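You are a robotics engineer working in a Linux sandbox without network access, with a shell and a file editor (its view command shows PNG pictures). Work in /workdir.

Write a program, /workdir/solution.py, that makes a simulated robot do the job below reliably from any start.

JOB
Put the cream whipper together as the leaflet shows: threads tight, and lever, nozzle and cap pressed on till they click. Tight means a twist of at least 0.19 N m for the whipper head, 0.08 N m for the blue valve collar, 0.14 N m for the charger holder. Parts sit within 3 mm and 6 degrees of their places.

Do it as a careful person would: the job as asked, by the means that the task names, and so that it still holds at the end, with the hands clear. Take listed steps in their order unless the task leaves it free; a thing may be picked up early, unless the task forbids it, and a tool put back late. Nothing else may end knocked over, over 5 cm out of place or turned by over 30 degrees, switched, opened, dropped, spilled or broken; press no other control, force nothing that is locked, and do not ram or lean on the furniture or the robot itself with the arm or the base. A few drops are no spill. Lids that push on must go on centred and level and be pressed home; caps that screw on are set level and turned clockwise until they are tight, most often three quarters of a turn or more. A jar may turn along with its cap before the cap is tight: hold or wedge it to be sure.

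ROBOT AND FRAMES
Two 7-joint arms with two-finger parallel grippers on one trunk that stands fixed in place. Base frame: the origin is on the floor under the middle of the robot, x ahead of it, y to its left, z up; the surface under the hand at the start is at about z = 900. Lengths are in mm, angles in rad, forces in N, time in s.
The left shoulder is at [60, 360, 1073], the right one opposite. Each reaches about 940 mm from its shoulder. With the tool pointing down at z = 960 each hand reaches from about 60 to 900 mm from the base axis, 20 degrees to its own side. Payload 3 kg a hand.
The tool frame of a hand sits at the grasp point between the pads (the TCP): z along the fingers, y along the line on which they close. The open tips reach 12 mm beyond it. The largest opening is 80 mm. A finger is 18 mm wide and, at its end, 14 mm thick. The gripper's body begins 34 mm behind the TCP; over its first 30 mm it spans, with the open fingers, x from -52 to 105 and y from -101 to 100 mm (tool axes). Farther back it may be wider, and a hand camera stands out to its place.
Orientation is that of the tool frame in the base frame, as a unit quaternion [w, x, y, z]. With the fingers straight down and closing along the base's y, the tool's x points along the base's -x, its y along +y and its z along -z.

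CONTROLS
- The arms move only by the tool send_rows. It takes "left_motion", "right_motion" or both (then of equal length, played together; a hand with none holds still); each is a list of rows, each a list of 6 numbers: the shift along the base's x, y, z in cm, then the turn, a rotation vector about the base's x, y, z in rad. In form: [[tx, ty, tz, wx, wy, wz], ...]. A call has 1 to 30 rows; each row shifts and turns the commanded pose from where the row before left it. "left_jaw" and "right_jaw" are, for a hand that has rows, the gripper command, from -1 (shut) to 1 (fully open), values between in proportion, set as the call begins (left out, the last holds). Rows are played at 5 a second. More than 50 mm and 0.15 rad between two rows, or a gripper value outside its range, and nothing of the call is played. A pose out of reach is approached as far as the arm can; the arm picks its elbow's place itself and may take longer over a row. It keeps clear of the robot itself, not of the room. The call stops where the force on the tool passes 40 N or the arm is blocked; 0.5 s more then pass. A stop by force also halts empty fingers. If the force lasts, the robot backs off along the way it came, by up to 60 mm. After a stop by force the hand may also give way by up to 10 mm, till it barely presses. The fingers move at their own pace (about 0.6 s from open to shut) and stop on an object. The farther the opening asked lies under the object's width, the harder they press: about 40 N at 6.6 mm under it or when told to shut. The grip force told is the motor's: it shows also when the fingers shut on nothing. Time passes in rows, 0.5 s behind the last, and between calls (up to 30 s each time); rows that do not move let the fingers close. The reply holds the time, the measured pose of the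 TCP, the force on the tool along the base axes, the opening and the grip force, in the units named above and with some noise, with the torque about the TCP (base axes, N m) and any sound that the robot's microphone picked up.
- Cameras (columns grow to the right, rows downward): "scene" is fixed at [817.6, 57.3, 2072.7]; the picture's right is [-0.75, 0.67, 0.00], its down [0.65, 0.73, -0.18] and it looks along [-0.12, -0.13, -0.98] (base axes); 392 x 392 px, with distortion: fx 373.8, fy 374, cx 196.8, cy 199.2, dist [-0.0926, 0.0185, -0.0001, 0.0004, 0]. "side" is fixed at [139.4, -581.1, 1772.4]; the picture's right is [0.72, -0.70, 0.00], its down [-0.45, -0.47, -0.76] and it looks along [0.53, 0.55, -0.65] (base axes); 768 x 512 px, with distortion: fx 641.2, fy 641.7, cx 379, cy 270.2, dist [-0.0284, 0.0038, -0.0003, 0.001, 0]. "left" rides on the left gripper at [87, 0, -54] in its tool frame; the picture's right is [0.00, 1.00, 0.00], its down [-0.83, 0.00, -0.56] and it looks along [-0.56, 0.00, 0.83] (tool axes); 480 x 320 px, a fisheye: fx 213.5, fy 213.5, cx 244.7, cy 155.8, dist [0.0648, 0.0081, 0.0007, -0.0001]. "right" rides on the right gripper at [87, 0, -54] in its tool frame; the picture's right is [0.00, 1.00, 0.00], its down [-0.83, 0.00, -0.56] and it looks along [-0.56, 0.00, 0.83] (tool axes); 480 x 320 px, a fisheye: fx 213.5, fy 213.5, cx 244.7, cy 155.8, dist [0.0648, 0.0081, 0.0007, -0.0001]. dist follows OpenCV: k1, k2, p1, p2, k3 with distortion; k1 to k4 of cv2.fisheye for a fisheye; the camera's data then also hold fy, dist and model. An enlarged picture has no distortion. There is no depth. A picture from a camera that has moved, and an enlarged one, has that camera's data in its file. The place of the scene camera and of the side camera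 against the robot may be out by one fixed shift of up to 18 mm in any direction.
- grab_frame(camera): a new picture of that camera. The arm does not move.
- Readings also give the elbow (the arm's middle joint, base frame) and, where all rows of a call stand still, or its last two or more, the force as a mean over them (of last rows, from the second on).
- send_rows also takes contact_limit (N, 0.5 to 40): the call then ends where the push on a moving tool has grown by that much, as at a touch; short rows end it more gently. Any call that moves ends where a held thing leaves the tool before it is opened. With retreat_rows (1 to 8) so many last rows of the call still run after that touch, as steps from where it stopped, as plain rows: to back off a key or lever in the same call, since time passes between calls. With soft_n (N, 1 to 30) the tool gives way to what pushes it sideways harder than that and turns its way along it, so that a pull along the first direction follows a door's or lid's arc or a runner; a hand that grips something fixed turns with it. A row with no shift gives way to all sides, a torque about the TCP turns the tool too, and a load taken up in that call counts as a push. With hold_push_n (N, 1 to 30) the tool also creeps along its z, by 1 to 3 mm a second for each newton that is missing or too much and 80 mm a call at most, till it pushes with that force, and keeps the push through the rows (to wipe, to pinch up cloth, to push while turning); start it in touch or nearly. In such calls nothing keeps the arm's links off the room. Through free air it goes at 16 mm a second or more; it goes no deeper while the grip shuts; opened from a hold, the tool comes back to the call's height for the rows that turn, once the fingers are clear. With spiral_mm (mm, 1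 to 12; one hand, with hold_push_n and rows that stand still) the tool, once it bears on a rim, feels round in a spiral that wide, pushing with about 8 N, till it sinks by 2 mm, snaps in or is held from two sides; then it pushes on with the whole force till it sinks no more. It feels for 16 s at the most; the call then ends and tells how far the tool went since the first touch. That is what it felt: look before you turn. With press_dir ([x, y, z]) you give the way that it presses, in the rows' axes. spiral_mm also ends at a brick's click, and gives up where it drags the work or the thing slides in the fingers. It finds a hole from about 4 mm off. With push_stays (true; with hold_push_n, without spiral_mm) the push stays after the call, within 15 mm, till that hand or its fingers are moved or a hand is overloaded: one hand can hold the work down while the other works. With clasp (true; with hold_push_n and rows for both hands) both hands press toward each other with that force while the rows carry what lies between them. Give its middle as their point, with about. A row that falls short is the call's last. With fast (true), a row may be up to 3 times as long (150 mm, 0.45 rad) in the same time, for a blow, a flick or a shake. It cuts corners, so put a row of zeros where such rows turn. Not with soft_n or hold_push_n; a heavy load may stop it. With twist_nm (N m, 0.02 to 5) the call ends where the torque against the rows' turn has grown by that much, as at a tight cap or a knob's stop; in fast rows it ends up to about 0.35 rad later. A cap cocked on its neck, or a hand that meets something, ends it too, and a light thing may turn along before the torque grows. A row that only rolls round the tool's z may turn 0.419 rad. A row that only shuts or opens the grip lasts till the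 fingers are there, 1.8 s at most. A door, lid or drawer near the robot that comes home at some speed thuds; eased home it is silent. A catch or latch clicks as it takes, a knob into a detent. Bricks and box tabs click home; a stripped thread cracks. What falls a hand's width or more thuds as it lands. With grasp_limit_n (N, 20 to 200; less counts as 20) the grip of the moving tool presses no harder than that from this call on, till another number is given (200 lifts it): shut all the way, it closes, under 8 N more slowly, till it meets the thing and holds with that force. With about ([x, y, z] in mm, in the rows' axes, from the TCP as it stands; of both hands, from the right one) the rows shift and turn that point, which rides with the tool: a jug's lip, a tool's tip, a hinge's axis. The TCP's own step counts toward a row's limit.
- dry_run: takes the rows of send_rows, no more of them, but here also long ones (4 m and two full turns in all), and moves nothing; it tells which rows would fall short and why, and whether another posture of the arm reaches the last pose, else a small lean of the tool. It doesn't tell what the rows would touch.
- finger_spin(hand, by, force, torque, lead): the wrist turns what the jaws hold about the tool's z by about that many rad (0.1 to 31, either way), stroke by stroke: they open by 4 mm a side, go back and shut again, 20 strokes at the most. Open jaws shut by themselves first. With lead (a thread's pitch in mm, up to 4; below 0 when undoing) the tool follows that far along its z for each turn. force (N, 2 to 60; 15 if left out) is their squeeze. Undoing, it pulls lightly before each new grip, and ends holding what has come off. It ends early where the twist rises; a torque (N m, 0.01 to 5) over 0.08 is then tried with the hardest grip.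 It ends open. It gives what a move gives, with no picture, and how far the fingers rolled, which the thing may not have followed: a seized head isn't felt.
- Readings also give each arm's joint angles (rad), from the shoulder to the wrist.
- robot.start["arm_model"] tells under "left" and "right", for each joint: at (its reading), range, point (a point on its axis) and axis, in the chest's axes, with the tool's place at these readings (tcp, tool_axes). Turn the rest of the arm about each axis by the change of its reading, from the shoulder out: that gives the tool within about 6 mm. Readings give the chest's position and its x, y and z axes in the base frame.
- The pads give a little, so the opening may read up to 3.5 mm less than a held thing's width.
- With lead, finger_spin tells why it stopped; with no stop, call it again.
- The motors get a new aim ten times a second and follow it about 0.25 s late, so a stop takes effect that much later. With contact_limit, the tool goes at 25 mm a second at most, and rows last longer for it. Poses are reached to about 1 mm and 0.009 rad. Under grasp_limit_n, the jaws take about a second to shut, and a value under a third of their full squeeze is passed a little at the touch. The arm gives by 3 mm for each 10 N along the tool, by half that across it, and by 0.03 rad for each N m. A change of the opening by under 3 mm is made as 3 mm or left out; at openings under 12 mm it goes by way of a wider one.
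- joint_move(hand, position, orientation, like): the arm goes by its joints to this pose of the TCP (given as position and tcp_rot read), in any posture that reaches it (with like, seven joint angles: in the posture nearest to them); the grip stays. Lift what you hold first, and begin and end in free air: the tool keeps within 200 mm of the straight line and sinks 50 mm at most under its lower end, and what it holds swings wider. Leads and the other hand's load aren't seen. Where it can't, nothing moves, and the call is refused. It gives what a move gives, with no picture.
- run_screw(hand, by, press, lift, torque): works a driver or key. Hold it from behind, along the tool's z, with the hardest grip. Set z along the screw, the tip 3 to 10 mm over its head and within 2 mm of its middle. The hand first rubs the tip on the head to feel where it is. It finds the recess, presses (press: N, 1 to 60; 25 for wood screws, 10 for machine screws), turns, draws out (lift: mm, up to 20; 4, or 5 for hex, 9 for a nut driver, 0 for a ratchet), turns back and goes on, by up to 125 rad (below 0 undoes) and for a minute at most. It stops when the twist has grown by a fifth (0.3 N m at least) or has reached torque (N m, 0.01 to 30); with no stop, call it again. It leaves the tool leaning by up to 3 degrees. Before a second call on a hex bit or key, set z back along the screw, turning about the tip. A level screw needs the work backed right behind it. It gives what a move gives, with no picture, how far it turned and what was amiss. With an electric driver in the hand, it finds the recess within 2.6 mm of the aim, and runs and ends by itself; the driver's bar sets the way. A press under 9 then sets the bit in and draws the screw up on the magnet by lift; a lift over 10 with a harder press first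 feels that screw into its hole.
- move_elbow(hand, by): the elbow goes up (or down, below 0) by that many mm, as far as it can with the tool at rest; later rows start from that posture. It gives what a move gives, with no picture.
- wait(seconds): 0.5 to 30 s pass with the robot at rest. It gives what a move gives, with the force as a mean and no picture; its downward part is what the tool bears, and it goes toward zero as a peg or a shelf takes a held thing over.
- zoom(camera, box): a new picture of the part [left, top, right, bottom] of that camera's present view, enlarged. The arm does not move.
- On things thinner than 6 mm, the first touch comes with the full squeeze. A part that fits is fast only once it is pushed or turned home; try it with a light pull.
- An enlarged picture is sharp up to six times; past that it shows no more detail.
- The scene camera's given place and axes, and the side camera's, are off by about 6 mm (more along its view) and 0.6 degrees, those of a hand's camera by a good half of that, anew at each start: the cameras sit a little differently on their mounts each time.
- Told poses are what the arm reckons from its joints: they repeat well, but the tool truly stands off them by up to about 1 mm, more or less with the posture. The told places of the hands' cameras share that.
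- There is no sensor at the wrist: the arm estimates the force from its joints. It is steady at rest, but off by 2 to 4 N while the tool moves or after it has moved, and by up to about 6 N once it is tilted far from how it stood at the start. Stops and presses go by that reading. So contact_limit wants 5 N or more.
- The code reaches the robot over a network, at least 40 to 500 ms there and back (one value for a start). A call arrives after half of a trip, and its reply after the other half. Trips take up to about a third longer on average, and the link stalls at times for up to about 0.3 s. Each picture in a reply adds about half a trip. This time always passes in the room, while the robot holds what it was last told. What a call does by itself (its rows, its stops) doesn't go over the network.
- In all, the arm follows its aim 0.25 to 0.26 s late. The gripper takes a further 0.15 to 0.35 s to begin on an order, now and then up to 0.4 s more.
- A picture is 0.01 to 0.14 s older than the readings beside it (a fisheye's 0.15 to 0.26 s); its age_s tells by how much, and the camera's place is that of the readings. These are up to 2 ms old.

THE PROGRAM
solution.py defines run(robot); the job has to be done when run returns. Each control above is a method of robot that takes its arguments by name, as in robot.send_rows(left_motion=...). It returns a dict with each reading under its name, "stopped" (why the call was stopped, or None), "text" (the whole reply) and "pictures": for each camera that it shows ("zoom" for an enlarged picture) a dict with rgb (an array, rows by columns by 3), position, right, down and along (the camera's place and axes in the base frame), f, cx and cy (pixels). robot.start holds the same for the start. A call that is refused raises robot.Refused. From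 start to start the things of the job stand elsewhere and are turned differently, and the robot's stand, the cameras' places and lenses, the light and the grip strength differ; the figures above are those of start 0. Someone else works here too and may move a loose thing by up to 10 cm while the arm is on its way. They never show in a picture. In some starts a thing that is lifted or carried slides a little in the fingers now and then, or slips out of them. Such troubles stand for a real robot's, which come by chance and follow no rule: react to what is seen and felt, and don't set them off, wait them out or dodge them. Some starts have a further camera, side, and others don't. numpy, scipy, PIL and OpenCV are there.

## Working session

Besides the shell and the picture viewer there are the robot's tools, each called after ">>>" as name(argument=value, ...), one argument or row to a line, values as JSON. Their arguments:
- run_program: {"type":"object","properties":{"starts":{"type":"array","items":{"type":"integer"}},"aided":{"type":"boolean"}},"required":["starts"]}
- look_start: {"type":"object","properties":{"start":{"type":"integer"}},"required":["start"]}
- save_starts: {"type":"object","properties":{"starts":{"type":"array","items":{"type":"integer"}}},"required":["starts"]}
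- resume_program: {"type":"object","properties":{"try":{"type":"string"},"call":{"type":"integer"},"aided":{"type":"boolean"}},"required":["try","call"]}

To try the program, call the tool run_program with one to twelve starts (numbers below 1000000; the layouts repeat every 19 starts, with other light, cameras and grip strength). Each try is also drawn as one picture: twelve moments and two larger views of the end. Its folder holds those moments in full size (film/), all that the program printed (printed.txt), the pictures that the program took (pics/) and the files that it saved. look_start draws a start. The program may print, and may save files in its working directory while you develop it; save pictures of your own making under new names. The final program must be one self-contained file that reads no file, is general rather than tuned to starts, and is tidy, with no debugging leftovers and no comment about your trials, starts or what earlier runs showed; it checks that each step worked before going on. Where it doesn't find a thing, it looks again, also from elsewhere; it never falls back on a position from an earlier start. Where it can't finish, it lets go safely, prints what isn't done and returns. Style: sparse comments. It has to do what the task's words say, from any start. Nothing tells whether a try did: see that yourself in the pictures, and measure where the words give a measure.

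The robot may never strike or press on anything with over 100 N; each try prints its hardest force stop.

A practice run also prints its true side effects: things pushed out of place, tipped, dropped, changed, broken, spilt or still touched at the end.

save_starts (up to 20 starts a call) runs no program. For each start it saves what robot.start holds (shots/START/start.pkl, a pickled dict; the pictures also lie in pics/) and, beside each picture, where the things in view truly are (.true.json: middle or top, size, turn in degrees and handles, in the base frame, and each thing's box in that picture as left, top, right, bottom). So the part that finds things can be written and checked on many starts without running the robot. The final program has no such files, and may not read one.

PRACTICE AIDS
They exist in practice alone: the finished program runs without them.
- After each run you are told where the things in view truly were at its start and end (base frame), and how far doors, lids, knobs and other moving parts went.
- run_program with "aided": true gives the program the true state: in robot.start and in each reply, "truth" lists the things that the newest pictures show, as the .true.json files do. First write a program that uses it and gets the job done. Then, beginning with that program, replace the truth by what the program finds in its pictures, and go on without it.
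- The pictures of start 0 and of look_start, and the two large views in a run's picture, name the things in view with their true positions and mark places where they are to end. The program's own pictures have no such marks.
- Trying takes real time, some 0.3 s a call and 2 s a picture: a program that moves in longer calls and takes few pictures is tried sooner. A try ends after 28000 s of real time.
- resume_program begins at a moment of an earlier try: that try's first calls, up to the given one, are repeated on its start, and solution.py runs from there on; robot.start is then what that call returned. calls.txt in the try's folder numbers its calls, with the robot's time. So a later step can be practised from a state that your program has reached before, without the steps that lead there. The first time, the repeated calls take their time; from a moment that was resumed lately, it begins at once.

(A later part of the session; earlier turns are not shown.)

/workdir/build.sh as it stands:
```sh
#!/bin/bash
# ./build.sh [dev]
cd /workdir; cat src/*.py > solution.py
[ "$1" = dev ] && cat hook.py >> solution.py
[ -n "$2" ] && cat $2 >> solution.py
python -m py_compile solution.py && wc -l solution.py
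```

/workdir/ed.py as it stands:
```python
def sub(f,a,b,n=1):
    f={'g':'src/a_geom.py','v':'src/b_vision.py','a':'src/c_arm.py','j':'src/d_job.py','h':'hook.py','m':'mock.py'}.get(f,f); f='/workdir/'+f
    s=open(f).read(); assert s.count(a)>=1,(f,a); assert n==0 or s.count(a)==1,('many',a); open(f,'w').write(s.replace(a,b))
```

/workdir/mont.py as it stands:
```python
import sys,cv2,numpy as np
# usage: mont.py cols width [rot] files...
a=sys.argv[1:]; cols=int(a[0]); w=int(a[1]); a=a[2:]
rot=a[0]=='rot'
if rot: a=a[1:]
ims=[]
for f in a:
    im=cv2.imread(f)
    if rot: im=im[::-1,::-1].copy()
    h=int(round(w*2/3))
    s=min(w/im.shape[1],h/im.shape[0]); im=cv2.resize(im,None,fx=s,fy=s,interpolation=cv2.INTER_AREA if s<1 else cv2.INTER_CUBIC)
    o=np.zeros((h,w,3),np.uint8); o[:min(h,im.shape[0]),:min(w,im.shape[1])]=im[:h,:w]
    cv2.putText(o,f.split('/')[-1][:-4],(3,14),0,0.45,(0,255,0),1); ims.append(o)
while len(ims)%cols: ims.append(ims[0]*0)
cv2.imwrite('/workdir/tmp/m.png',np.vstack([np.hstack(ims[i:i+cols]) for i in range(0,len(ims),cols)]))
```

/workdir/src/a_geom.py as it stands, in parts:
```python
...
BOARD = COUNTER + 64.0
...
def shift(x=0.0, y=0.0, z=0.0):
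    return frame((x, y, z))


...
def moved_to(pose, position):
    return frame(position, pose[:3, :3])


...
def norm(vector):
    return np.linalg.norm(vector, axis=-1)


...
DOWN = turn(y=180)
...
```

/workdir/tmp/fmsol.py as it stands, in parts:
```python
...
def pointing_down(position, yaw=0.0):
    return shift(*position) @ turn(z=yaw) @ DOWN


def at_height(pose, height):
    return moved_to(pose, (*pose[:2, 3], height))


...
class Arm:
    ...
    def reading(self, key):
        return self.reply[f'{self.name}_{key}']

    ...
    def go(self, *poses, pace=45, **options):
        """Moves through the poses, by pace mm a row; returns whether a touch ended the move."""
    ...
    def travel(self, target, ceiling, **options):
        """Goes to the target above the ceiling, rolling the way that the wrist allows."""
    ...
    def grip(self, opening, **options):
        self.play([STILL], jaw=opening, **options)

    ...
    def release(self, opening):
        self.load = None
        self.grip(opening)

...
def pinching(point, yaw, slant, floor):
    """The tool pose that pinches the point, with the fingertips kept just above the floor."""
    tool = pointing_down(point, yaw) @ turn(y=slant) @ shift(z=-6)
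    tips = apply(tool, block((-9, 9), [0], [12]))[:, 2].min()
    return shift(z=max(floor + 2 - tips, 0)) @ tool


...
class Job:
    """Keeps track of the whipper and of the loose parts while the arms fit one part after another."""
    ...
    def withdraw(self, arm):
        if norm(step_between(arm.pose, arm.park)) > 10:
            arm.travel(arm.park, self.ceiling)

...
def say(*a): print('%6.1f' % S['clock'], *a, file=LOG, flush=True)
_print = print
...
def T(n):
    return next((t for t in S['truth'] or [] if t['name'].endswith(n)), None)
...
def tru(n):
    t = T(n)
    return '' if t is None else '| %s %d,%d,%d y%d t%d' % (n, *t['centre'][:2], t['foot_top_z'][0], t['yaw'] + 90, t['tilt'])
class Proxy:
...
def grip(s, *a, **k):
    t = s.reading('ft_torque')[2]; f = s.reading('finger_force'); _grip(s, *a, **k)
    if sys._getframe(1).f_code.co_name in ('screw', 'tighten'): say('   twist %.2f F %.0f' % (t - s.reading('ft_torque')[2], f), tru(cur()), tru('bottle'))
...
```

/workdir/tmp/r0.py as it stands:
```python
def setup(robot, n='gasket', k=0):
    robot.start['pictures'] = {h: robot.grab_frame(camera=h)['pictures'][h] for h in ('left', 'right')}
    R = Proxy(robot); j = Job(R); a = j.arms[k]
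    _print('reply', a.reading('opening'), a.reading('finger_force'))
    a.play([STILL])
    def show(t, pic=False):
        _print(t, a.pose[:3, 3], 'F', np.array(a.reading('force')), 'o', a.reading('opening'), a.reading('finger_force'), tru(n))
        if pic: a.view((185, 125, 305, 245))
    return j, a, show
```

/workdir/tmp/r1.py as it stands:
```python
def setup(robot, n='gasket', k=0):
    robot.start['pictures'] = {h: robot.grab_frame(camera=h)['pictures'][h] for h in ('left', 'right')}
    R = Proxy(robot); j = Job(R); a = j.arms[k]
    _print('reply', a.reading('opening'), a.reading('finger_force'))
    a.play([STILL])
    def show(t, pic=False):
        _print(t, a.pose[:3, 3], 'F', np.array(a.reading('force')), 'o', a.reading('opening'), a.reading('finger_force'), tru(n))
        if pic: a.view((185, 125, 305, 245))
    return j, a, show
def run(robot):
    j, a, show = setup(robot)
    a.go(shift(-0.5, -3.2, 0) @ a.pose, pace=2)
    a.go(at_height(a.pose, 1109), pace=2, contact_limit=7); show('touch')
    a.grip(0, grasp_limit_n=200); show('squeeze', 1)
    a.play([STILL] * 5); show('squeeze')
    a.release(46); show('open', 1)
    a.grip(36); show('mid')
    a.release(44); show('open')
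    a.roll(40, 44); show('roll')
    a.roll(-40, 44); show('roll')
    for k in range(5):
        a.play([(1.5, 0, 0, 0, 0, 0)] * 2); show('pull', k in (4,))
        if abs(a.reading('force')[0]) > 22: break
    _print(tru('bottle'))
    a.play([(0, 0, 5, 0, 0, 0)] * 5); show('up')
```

View /workdir/tmp/m.png

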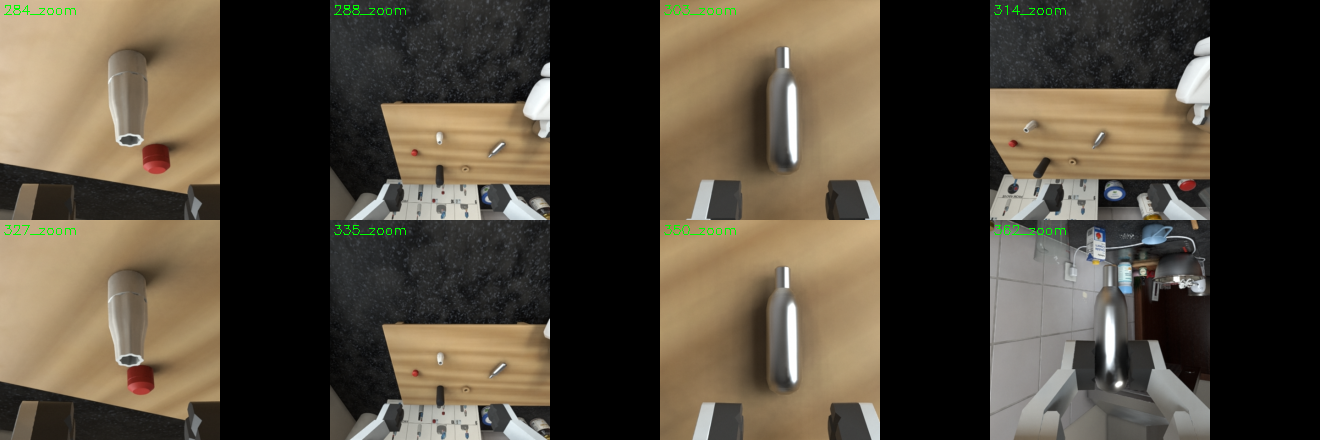

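```bash
cd /workdir; cat tmp/r0.py > tmp/r1.py; cat >> tmp/r1.py <<'E'
def run(robot):
    j, a, show = setup(robot)
    show('at')
    def pose(x, y, z): return pointing_down((x, y, z)) @ shift(y=15.3)
    a.go(pose(599.7, 140.3, 1005), jaw=16.6); show('over', 1)
    a.go(pose(599.7, 140.3, 990), pace=5, contact_limit=9); show('near', 1)
    a.go(pose(599.7, 140.3, 979), pace=3, contact_limit=8); show('in', 1)
    a.grip(0, grasp_limit_n=200); show('grip', 1)
    a.go(shift(z=25) @ a.pose, pace=12); show('lift', 1)
    a.go(at_height(a.pose, 1160), pose(579.4, -29.9, 1160), pace=30); show('hover', 1)
    a.go(pose(579.4, -29.9, 1127), pace=4, contact_limit=8); show('above')
    a.go(pose(579.4, -29.9, 1101), pace=2, contact_limit=7); show('touch', 1)
    a.release(16.6); show('open', 1)
    a.go(shift(z=20) @ a.pose, pace=15); show('up', 1)
E
./build.sh dev tmp/r1.py
```

```text
1567 solution.py
```

>>> resume_program(
  try="025_start211",
  call=42,
  aided=true,
)

```text
start 211: the program ran to its end; ended at 95 s after 22 calls; force stops 0; side effects: whipper bottle is still touched; picture: runs/036_start211/film.png
truly, at the start (base frame, mm): whipper bottle middle [660.0, -10.0, 1033.0], turned -90.0 degrees; red gasket middle [600.0, 140.0, 969.0], turned -90.0 degrees; brass valve middle [600.0, 260.0, 977.0], turned -90.0 degrees; cream charger middle [745.0, -160.0, 997.0], turned -90.0 degrees; whipper head middle [730.0, 145.0, 982.0], turned -90.0 degrees; blue valve collar middle [730.0, 270.0, 983.0], turned -90.0 degrees; blue lever middle [601.0, -150.0, 972.0], turned -90.0 degrees; charger holder middle [745.0, -250.0, 1000.0], turned -90.0 degrees; white nozzle middle [615.0, -250.0, 986.0], turned -90.0 degrees; red nozzle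 cap middle [675.0, -330.0, 972.0], turned -90.0 degrees; kitchen scale tare button middle [664.0, 415.0, 919.0], slid to -0.0 (shut 0.0, open 2.0)
truly, at the end (base frame, mm): whipper bottle middle [579.0, -30.0, 1033.0], turned -90.0 degrees; red gasket middle [579.0, -30.0, 1099.0], turned -90.0 degrees; brass valve middle [600.0, 260.0, 977.0], turned -90.0 degrees; cream charger middle [745.0, -160.0, 997.0], turned -90.0 degrees; whipper head middle [730.0, 145.0, 982.0], turned -90.0 degrees; blue valve collar middle [730.0, 270.0, 983.0], turned -90.0 degrees; blue lever middle [601.0, -150.0, 972.0], turned -90.0 degrees; charger holder middle [745.0, -250.0, 1000.0], turned -90.0 degrees; white nozzle middle [615.0, -250.0, 986.0], turned -90.0 degrees; red nozzle cap middle [675.0, -330.0, 972.0], turned -90.0 degrees; pastry board middle [685.0, -10.0, 938.0], turned -90.0 degrees; lid middle [960.0, 0.0, 944.0], turned -82.0 degrees; cream cheese tub middle [960.0, 0.0, 923.0], turned -82.0 degrees
truly, parts that move: kitchen scale tare button slides from 0 (shut) to 2 (open) mm: -0 at the start, -0 to -0 on the way, -0 at the end; dial turns from 0 (shut) to 355 (open) degrees: 0 at the start, 0 to 0 on the way, 0 at the end
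reply 59.0 0.1
at [ 600.3  140.2 1019.4] F [ 0.6 -0.6  0.6] o 59.0 0.1 | gasket 600,140,964 y0 t0
over [ 599.6  154.9 1004.9] F [-0.3 -0.7  1.1] o 16.7 0.1 | gasket 600,140,964 y0 t0
near [599.7 155.6 989.8] F [ 0.3 -0.2  2.1] o 16.7 0.0 | gasket 600,140,964 y0 t0
in [599.8 155.8 979.1] F [0.3 0.  1.9] o 16.7 0.0 | gasket 600,140,964 y0 t0
grip [599.8 155.8 979.3] F [ 0.1 -0.2  2.2] o 11.3 23.7 | gasket 600,140,964 y0 t0
lift [ 599.5  156.  1004.6] F [ 0.5 -0.5 -2.2] o 11.2 23.5 | gasket 600,140,989 y0 t0
hover [ 579.3  -14.5 1159.3] F [ 0.5 -0.3  0.8] o 11.2 24.2 | gasket 579,-30,1144 y-1 t0
above [ 579.2  -14.6 1126.8] F [ 0.  -0.9  1.4] o 11.2 23.9 | gasket 579,-30,1111 y0 t1
touch [ 579.2  -14.6 1113.8] F [-0.1 -1.   1.5] o 11.2 23.8 | gasket 579,-30,1098 y0 t1
open [ 579.1  -14.7 1113.8] F [-0.2 -0.9  1.1] o 16.2 0.1 | gasket 579,-30,1094 y0 t0
up [ 579.2  -14.5 1133.7] F [ 0.2 -1.9 -1.7] o 16.2 0.1 | gasket 579,-30,1094 y0 t0
```

```bash
cd /workdir; python mont.py 4 420 $(ls runs/036_start211/pics/*zoom.png | head -8)
```

```text
(no output)
```

View /workdir/tmp/m.png

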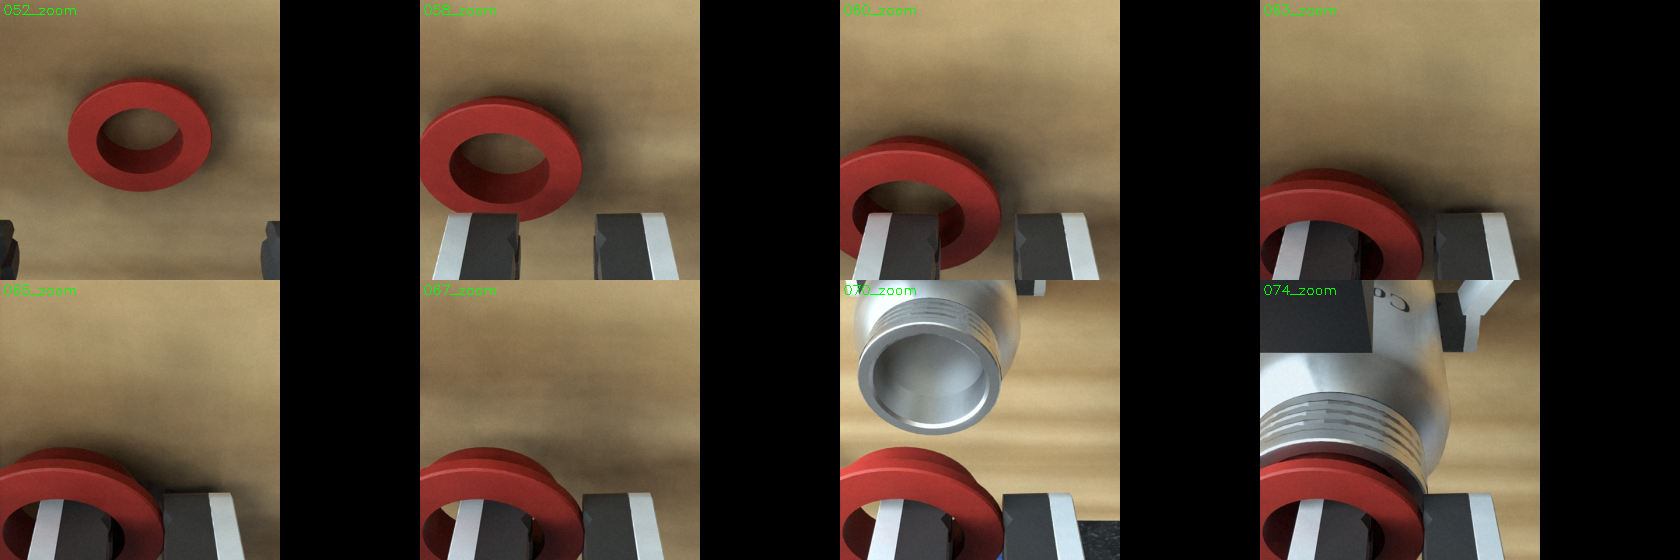

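```bash
cd /workdir; cat tmp/r0.py > tmp/r1.py; cat >> tmp/r1.py <<'E'
def run(robot):
    j, a, show = setup(robot)
    def pose(x, y, z): return pointing_down((x, y, z)) @ shift(y=15.3)
    a.go(pose(600, 140, 1005), jaw=16.6)
    for dx, dy, sl in ((1.5,0,0),(-1.5,0,0),(0,1.5,0),(0,-1.5,0),(1.2,1.2,0),(-1.2,-1.2,0),(2.5,0,0),(-2.5,0,0),(0,2.5,0),(0,-2.5,0),(0,0,12),(0,0,-18),(0,0,30)):
        x, y = T('gasket')['centre'][:2]
        t = pinching(np.array([x + dx, y + dy, 973]), 0, sl, BOARD) @ shift(y=15.3)
        a.go(t @ shift(z=-28)); a.go(t @ shift(z=-10), pace=5, contact_limit=9); p0 = a.pose[:3, 3] - (t @ shift(z=-10))[:3, 3] + (dx, dy, 0)
        a.go(t, pace=3, contact_limit=8); dz = a.pose[2, 3] - t[2, 3]
        o = None
        if dz < 4:
            a.grip(0, grasp_limit_n=200); o = a.reading('opening'); a.go(shift(z=10) @ a.pose, pace=12); l = tru('gasket'); a.go(t, pace=4, contact_limit=8); a.release(16.6)
        else: l = ''
        a.go(t @ shift(z=-28), pace=12)
        _print((dx, dy, sl), p0[:2], 'dz %.1f' % dz, o, l, tru('gasket'))
E
./build.sh dev tmp/r1.py
```

```text
1568 solution.py
```

>>> resume_program(
  try="025_start211",
  call=42,
  aided=true,
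)

```text
start 211: the program ran to its end; ended at 214 s after 100 calls; force stops 0; side effects: whipper bottle is still touched; picture: runs/037_start211/film.png
truly, at the start (base frame, mm): whipper bottle middle [660.0, -10.0, 1033.0], turned -90.0 degrees; red gasket middle [600.0, 140.0, 969.0], turned -90.0 degrees; brass valve middle [600.0, 260.0, 977.0], turned -90.0 degrees; cream charger middle [745.0, -160.0, 997.0], turned -90.0 degrees; whipper head middle [730.0, 145.0, 982.0], turned -90.0 degrees; blue valve collar middle [730.0, 270.0, 983.0], turned -90.0 degrees; blue lever middle [601.0, -150.0, 972.0], turned -90.0 degrees; charger holder middle [745.0, -250.0, 1000.0], turned -90.0 degrees; white nozzle middle [615.0, -250.0, 986.0], turned -90.0 degrees; red nozzle cap middle [675.0, -330.0, 972.0], turned -90.0 degrees; kitchen scale tare button middle [664.0, 415.0, 919.0], slid to -0.0 (shut 0.0, open 2.0)
truly, at the end (base frame, mm): whipper bottle middle [579.0, -30.0, 1033.0], turned -90.0 degrees; red gasket middle [611.0, 132.0, 969.0], turned -75.0 degrees; brass valve middle [600.0, 260.0, 977.0], turned -90.0 degrees; cream charger middle [745.0, -160.0, 997.0], turned -90.0 degrees; whipper head middle [730.0, 145.0, 982.0], turned -90.0 degrees; blue valve collar middle [730.0, 270.0, 983.0], turned -90.0 degrees; blue lever middle [601.0, -150.0, 972.0], turned -90.0 degrees; charger holder middle [745.0, -250.0, 1000.0], turned -90.0 degrees; white nozzle middle [615.0, -250.0, 986.0], turned -90.0 degrees; red nozzle cap middle [675.0, -330.0, 972.0], turned -90.0 degrees; pastry board middle [685.0, -10.0, 938.0], turned -90.0 degrees; dial middle [890.0, 300.0, 948.0], turned to 0.0 degrees (shut 0.0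, open 355.0); kitchen timer middle [890.0, 300.0, 917.0], turned -90.0 degrees; kitchen scale middle [750.0, 470.0, 909.0], turned -90.0 degrees; lid middle [960.0, 0.0, 944.0], turned -82.0 degrees; cream cheese tub middle [960.0, 0.0, 923.0], turned -82.0 degrees
truly, parts that move: kitchen scale tare button slides from 0 (shut) to 2 (open) mm: -0 at the start, -0 to -0 on the way, -0 at the end; dial turns from 0 (shut) to 355 (open) degrees: 0 at the start, 0 to 0 on the way, 0 at the end
reply 59.0 0.0
(1.5, 0, 0) [1.7 0.3] dz 0.4 10.8 | gasket 602,140,974 y3 t1 | gasket 602,139,964 y3 t0
(-1.5, 0, 0) [-1.5  0.1] dz 0.6 11.2 | gasket 601,139,974 y1 t1 | gasket 600,139,964 y0 t0
(0, 1.5, 0) [0.4 1.4] dz 0.3 11.0 | gasket 600,140,975 y4 t1 | gasket 600,138,964 y9 t0
(0, -1.5, 0) [ 0.3 -1.5] dz -0.3 10.1 | gasket 601,137,976 y12 t0 | gasket 600,135,964 y17 t0
(1.2, 1.2, 0) [1.  1.1] dz 0.3 10.4 | gasket 601,136,975 y15 t1 | gasket 602,136,964 y16 t0
(-1.2, -1.2, 0) [-0.7 -1.1] dz 0.1 10.4 | gasket 601,135,974 y11 t2 | gasket 601,132,991 y12 t3
(2.5, 0, 0) [ 2.8 -0.2] dz 0.1 10.1 | gasket 604,132,974 y14 t0 | gasket 604,132,964 y15 t0
(-2.5, 0, 0) [-2.7 -0.2] dz 7.7 None  | gasket 604,132,964 y15 t0
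(0, 2.5, 0) [0.3 2.4] dz 0.5 10.4 | gasket 603,134,974 y16 t1 | gasket 604,134,964 y16 t0
(0, -2.5, 0) [-0.4 -2.4] dz 0.3 10.3 | gasket 605,131,974 y15 t1 | gasket 604,131,964 y15 t0
(0, 0, 12) [0.7 0.1] dz -0.4 10.4 | gasket 604,131,974 y16 t1 | gasket 610,128,992 y15 t1
(0, 0, -18) [ 0.6 -0.7] dz 8.6 None  | gasket 611,132,964 y15 t0
(0, 0, 30) [0.7 0. ] dz 0.1 10.4 | gasket 611,132,973 y15 t1 | gasket 611,132,964 y15 t0
```

```bash
cd /workdir; cat > tmp/stress.py <<'E'
def stress(j, a, until, kinds):
    def g():
        t = T('gasket'); return np.r_[t['centre'][:2], t['foot_top_z'][0]]
    def st(): return 'o %.1f/%.1f' % (a.reading('opening'), a.reading('finger_force'))
    home = g(); n = 0; tally = {}
    def pose(p, z, wall): return pointing_down((p[0], p[1], z)) @ shift(y=15.3 * wall)
    while S['clock'] < until:
        k = kinds[n % len(kinds)]; n += 1; wall = k in 'CD'; L = [k]
        dz = 2.5 * (k == 'D')
        p = g(); b = T('bottle')['centre']
        if p[2] > 966 or p[2] < 960 or T('gasket')['tilt'] > 5 or T('bottle')['tilt'] > 5 or norm(p - home) > 40: say('LOST', tru('gasket')); break
        a.travel(pose(p, 1005, wall), 1000 if a.pose[2, 3] < 1050 else 1130, jaw=16.6 if wall else 59)
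        a.go(pose(p, 989, wall), pace=5, contact_limit=9); a.go(pose(p, 979 + dz, wall), pace=3, contact_limit=8)
        if a.pose[2, 3] > 984: say(k, 'missed', tru('gasket')); a.go(shift(z=25) @ a.pose); continue
        if k == 'A': a.grip(27, grasp_limit_n=200)
        elif k == 'E': a.grip(33, grasp_limit_n=200)
        elif k == 'D': a.grip(0, grasp_limit_n=20)
        else: a.grip(0, grasp_limit_n=200)
        L.append(st())
        a.go(shift(z=25) @ a.pose, pace=12); L.append(st())
        a.go(at_height(a.pose, 1160), pose(b, 1160, wall), pace=30); L.append(st())
        if g()[2] < 1130:
            say(*L, 'DROPPED', tru('gasket')); tally[k + 'drop'] = tally.get(k + 'drop', 0) + 1; continue
        a.go(pose(b, 1127, wall), pace=4, contact_limit=8); L.append(st())
        a.go(pose(b, 1101, wall), pace=2, contact_limit=7); L += [st(), 'z%.1f' % a.pose[2, 3]]
        a.release(20 if wall else 55)
        a.go(shift(z=20) @ a.pose, pace=15)
        ok = abs(g()[2] - 1094) < 2; tally[k + str(ok)] = tally.get(k + str(ok), 0) + 1
        say(*L, 'OK' if ok else 'FAIL', tru('gasket'))
        for t in range(4):
            if g()[2] > 1112: break
            p = g(); a.go(pose(p, p[2] + 27, 1), jaw=16.6); a.go(pose(p, p[2] + 12, 1), pace=2, contact_limit=6)
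            a.grip(0, grasp_limit_n=20); a.go(shift(z=30) @ a.pose, pace=12)
        d = a.pose[:3, 3] - g()
        if g()[2] < 1112: say('cannot take out', tru('gasket')); break
        a.go(moved_to(DOWN, (*(home + d)[:2], a.pose[2, 3])), moved_to(DOWN, home + d + (0, 0, 1)), pace=35)
        for t in range(4):
            a.release(18 + 6 * t); a.go(shift(z=25) @ a.pose, pace=12)
            if g()[2] < 970: break
            a.go(shift(z=-27) @ a.pose, pace=5, contact_limit=7)
    _print(tally, S['clock'])
E
cat tmp/r0.py tmp/stress.py > tmp/r1.py; cat >> tmp/r1.py <<'E'
def run(robot):
    j, a, show = setup(robot)
    stress(j, a, 270, 'CDBEA')
E
./build.sh dev tmp/r1.py
```

```text
1597 solution.py
```

>>> resume_program(
  try="025_start211",
  call=42,
  aided=true,
)

```text
start 211: the program crashed; ended at 103 s after 18 calls; force stops 1, the hardest at 40 N; side effects: whipper bottle is still touched; whipper gasket is still touched; picture: runs/038_start211/film.png
truly, at the start (base frame, mm): whipper bottle middle [660.0, -10.0, 1033.0], turned -90.0 degrees; red gasket middle [600.0, 140.0, 969.0], turned -90.0 degrees; brass valve middle [600.0, 260.0, 977.0], turned -90.0 degrees; cream charger middle [745.0, -160.0, 997.0], turned -90.0 degrees; whipper head middle [730.0, 145.0, 982.0], turned -90.0 degrees; blue valve collar middle [730.0, 270.0, 983.0], turned -90.0 degrees; blue lever middle [601.0, -150.0, 972.0], turned -90.0 degrees; charger holder middle [745.0, -250.0, 1000.0], turned -90.0 degrees; white nozzle middle [615.0, -250.0, 986.0], turned -90.0 degrees; red nozzle cap middle [675.0, -330.0, 972.0], turned -90.0 degrees; kitchen scale tare button middle [664.0, 415.0, 919.0], slid to -0.0 (shut 0.0, open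 2.0)
truly, at the end (base frame, mm): whipper bottle middle [579.0, -30.0, 1033.0], turned -90.0 degrees; red gasket middle [600.0, 141.0, 970.0], turned -87.0 degrees; brass valve middle [600.0, 260.0, 977.0], turned -90.0 degrees; cream charger middle [745.0, -160.0, 997.0], turned -90.0 degrees; whipper head middle [730.0, 145.0, 982.0], turned -90.0 degrees; blue valve collar middle [730.0, 270.0, 983.0], turned -90.0 degrees; blue lever middle [601.0, -150.0, 972.0], turned -90.0 degrees; charger holder middle [745.0, -250.0, 1000.0], turned -90.0 degrees; white nozzle middle [615.0, -250.0, 986.0], turned -90.0 degrees; red nozzle cap middle [675.0, -330.0, 972.0], turned -90.0 degrees; pastry board middle [685.0, -10.0, 938.0], turned -90.0 degrees; dial middle [890.0, 300.0, 948.0], turned to 0.0 degrees (shut 0.0, open 355.0); kitchen timer middle [890.0, 300.0, 917.0], turned -90.0 degrees; kitchen scale middle [750.0, 470.0, 909.0], turned -90.0 degrees; lid middle [960.0, 0.0, 944.0], turned -82.0 degrees; cream cheese tub middle [960.0, 0.0, 923.0], turned -82.0 degrees
truly, parts that move: kitchen scale tare button slides from 0 (shut) to 2 (open) mm: -0 at the start, -0 to -0 on the way, -0 at the end; dial turns from 0 (shut) to 355 (open) degrees: 0 at the start, 0 to 0 on the way, 0 at the end
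reply 59.0 0.0
Traceback (most recent call last):
  File "solution.py", line 1597, in run
    stress(j, a, 270, 'CDBEA')
    ~~~~~~^^^^^^^^^^^^^^^^^^^^
  File "solution.py", line 1589, in stress
    a.go(moved_to(DOWN, (*(home + d)[:2], a.pose[2, 3])), moved_to(DOWN, home + d + (0, 0, 1)), pace=35)
    ~~~~^^^^^^^^^^^^^^^^^^^^^^^^^^^^^^^^^^^^^^^^^^^^^^^^^^^^^^^^^^^^^^^^^^^^^^^^^^^^^^^^^^^^^^^^^^^^^^^^
  File "solution.py", line 741, in go
    raise Hindrance(f'the {self.name} arm fell short ({stopped or "out of reach"})')
<run_path>.Hindrance: the left arm fell short (stopped in row 11 (left hand): the force on the tool passed its limit at 40 N (the readings are from after the stop); the commanded pose is now the measured one)
```

```bash
cd /workdir; cut -c1-200 runs/038_start211/log.txt | grep -v "/go\|  go"
```

```text
  92.6 C o 11.0/24.4 o 11.0/24.0 o 11.0/23.6 o 11.0/24.1 o 11.0/23.9 z1113.6 OK | gasket 579,-30,1094 y3 t0
```

```bash
cd /workdir; export PYTHONPATH=.:$PYTHONPATH; python - <<'E'
from ed import sub
sub('tmp/stress.py', "moved_to(DOWN, home + d + (0, 0, 1)), pace=35)\n", "moved_to(DOWN, home + d + (0, 0, 20)), pace=35)\n        a.go(moved_to(DOWN, home + d + (0, 0, 1)), pace=5, contact_limit=8)\n")
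E
cat tmp/r0.py tmp/stress.py > tmp/r1.py; cat >> tmp/r1.py <<'E'
def run(robot):
    j, a, show = setup(robot)
    stress(j, a, 270, 'CDBEA')
E
./build.sh dev tmp/r1.py
```

```text
1598 solution.py
```

>>> resume_program(
  try="025_start211",
  call=42,
  aided=true,
)

```text
start 211: the program ran to its end; ended at 184 s after 61 calls; force stops 0; side effects: whipper bottle is still touched; picture: runs/039_start211/film.png
truly, at the start (base frame, mm): whipper bottle middle [660.0, -10.0, 1033.0], turned -90.0 degrees; red gasket middle [600.0, 140.0, 969.0], turned -90.0 degrees; brass valve middle [600.0, 260.0, 977.0], turned -90.0 degrees; cream charger middle [745.0, -160.0, 997.0], turned -90.0 degrees; whipper head middle [730.0, 145.0, 982.0], turned -90.0 degrees; blue valve collar middle [730.0, 270.0, 983.0], turned -90.0 degrees; blue lever middle [601.0, -150.0, 972.0], turned -90.0 degrees; charger holder middle [745.0, -250.0, 1000.0], turned -90.0 degrees; white nozzle middle [615.0, -250.0, 986.0], turned -90.0 degrees; red nozzle cap middle [675.0, -330.0, 972.0], turned -90.0 degrees; kitchen scale tare button middle [664.0, 415.0, 919.0], slid to -0.0 (shut 0.0, open 2.0)
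truly, at the end (base frame, mm): whipper bottle middle [579.0, -30.0, 1033.0], turned -90.0 degrees; red gasket middle [594.0, 85.0, 969.0], turned -76.0 degrees; brass valve middle [600.0, 260.0, 977.0], turned -90.0 degrees; cream charger middle [745.0, -160.0, 997.0], turned -90.0 degrees; whipper head middle [730.0, 145.0, 982.0], turned -90.0 degrees; blue valve collar middle [730.0, 270.0, 983.0], turned -90.0 degrees; blue lever middle [601.0, -150.0, 972.0], turned -90.0 degrees; charger holder middle [745.0, -250.0, 1000.0], turned -90.0 degrees; white nozzle middle [615.0, -250.0, 986.0], turned -90.0 degrees; red nozzle cap middle [675.0, -330.0, 972.0], turned -90.0 degrees; pastry board middle [685.0, -10.0, 938.0], turned -90.0 degrees; lid middle [960.0, 0.0, 944.0], turned -82.0 degrees; cream cheese tub middle [960.0, 0.0, 923.0], turned -82.0 degrees
truly, parts that move: kitchen scale tare button slides from 0 (shut) to 2 (open) mm: -0 at the start, -0 to -0 on the way, -0 at the end; dial turns from 0 (shut) to 355 (open) degrees: 0 at the start, 0 to 0 on the way, 0 at the end
reply 59.0 0.0
{'CTrue': 1, 'DTrue': 1, 'Bdrop': 1, 'Edrop': 1, 'Adrop': 1} 183.8
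```

```bash
cd /workdir; cut -c1-200 runs/039_start211/log.txt | grep -v "/go\|  go"
```

```text
  92.5 C o 11.0/24.4 o 11.0/24.0 o 11.0/23.6 o 11.0/24.1 o 11.0/23.9 z1113.6 OK | gasket 579,-29,1094 y3 t0
 126.9 D o 11.3/19.3 o 11.3/19.5 o 11.3/18.5 o 11.2/19.3 o 11.2/19.1 z1113.9 OK | gasket 579,-30,1094 y1 t0
 155.2 B o 20.0/24.2 o 20.0/24.2 o 0.0/16.4 DROPPED | gasket 601,139,964 y7 t0
 169.0 E o 31.3/2.4 o 34.0/0.0 o 34.0/0.0 DROPPED | gasket 601,139,964 y9 t0
 183.8 A o 28.3/2.6 o 28.1/2.3 o 27.2/0.0 DROPPED | gasket 594,85,964 y14 t0
 183.8 LOST | gasket 594,85,964 y14 t0
```

```bash
cd /workdir; export PYTHONPATH=.:$PYTHONPATH; python - <<'E'
from ed import sub
sub('tmp/stress.py', "norm(p - home) > 40", "norm(p[:2] - b[:2]) < 125")
sub('tmp/stress.py', "home = g(); n = 0", "home = g() + (0, 10, 0); n = 0")
E
cat tmp/stress.py > tmp/r1.py; cat >> tmp/r1.py <<'E'
def run(robot):
    j = Job(Proxy(robot)); a = j.arms[0]
    try:
        j.withdraw(j.arms[1])
        stress(j, a, 900, 'CAD')
    except Exception as e: _print(repr(e)[:150])
E
./build.sh dev tmp/r1.py
```

```text
1592 solution.py
```

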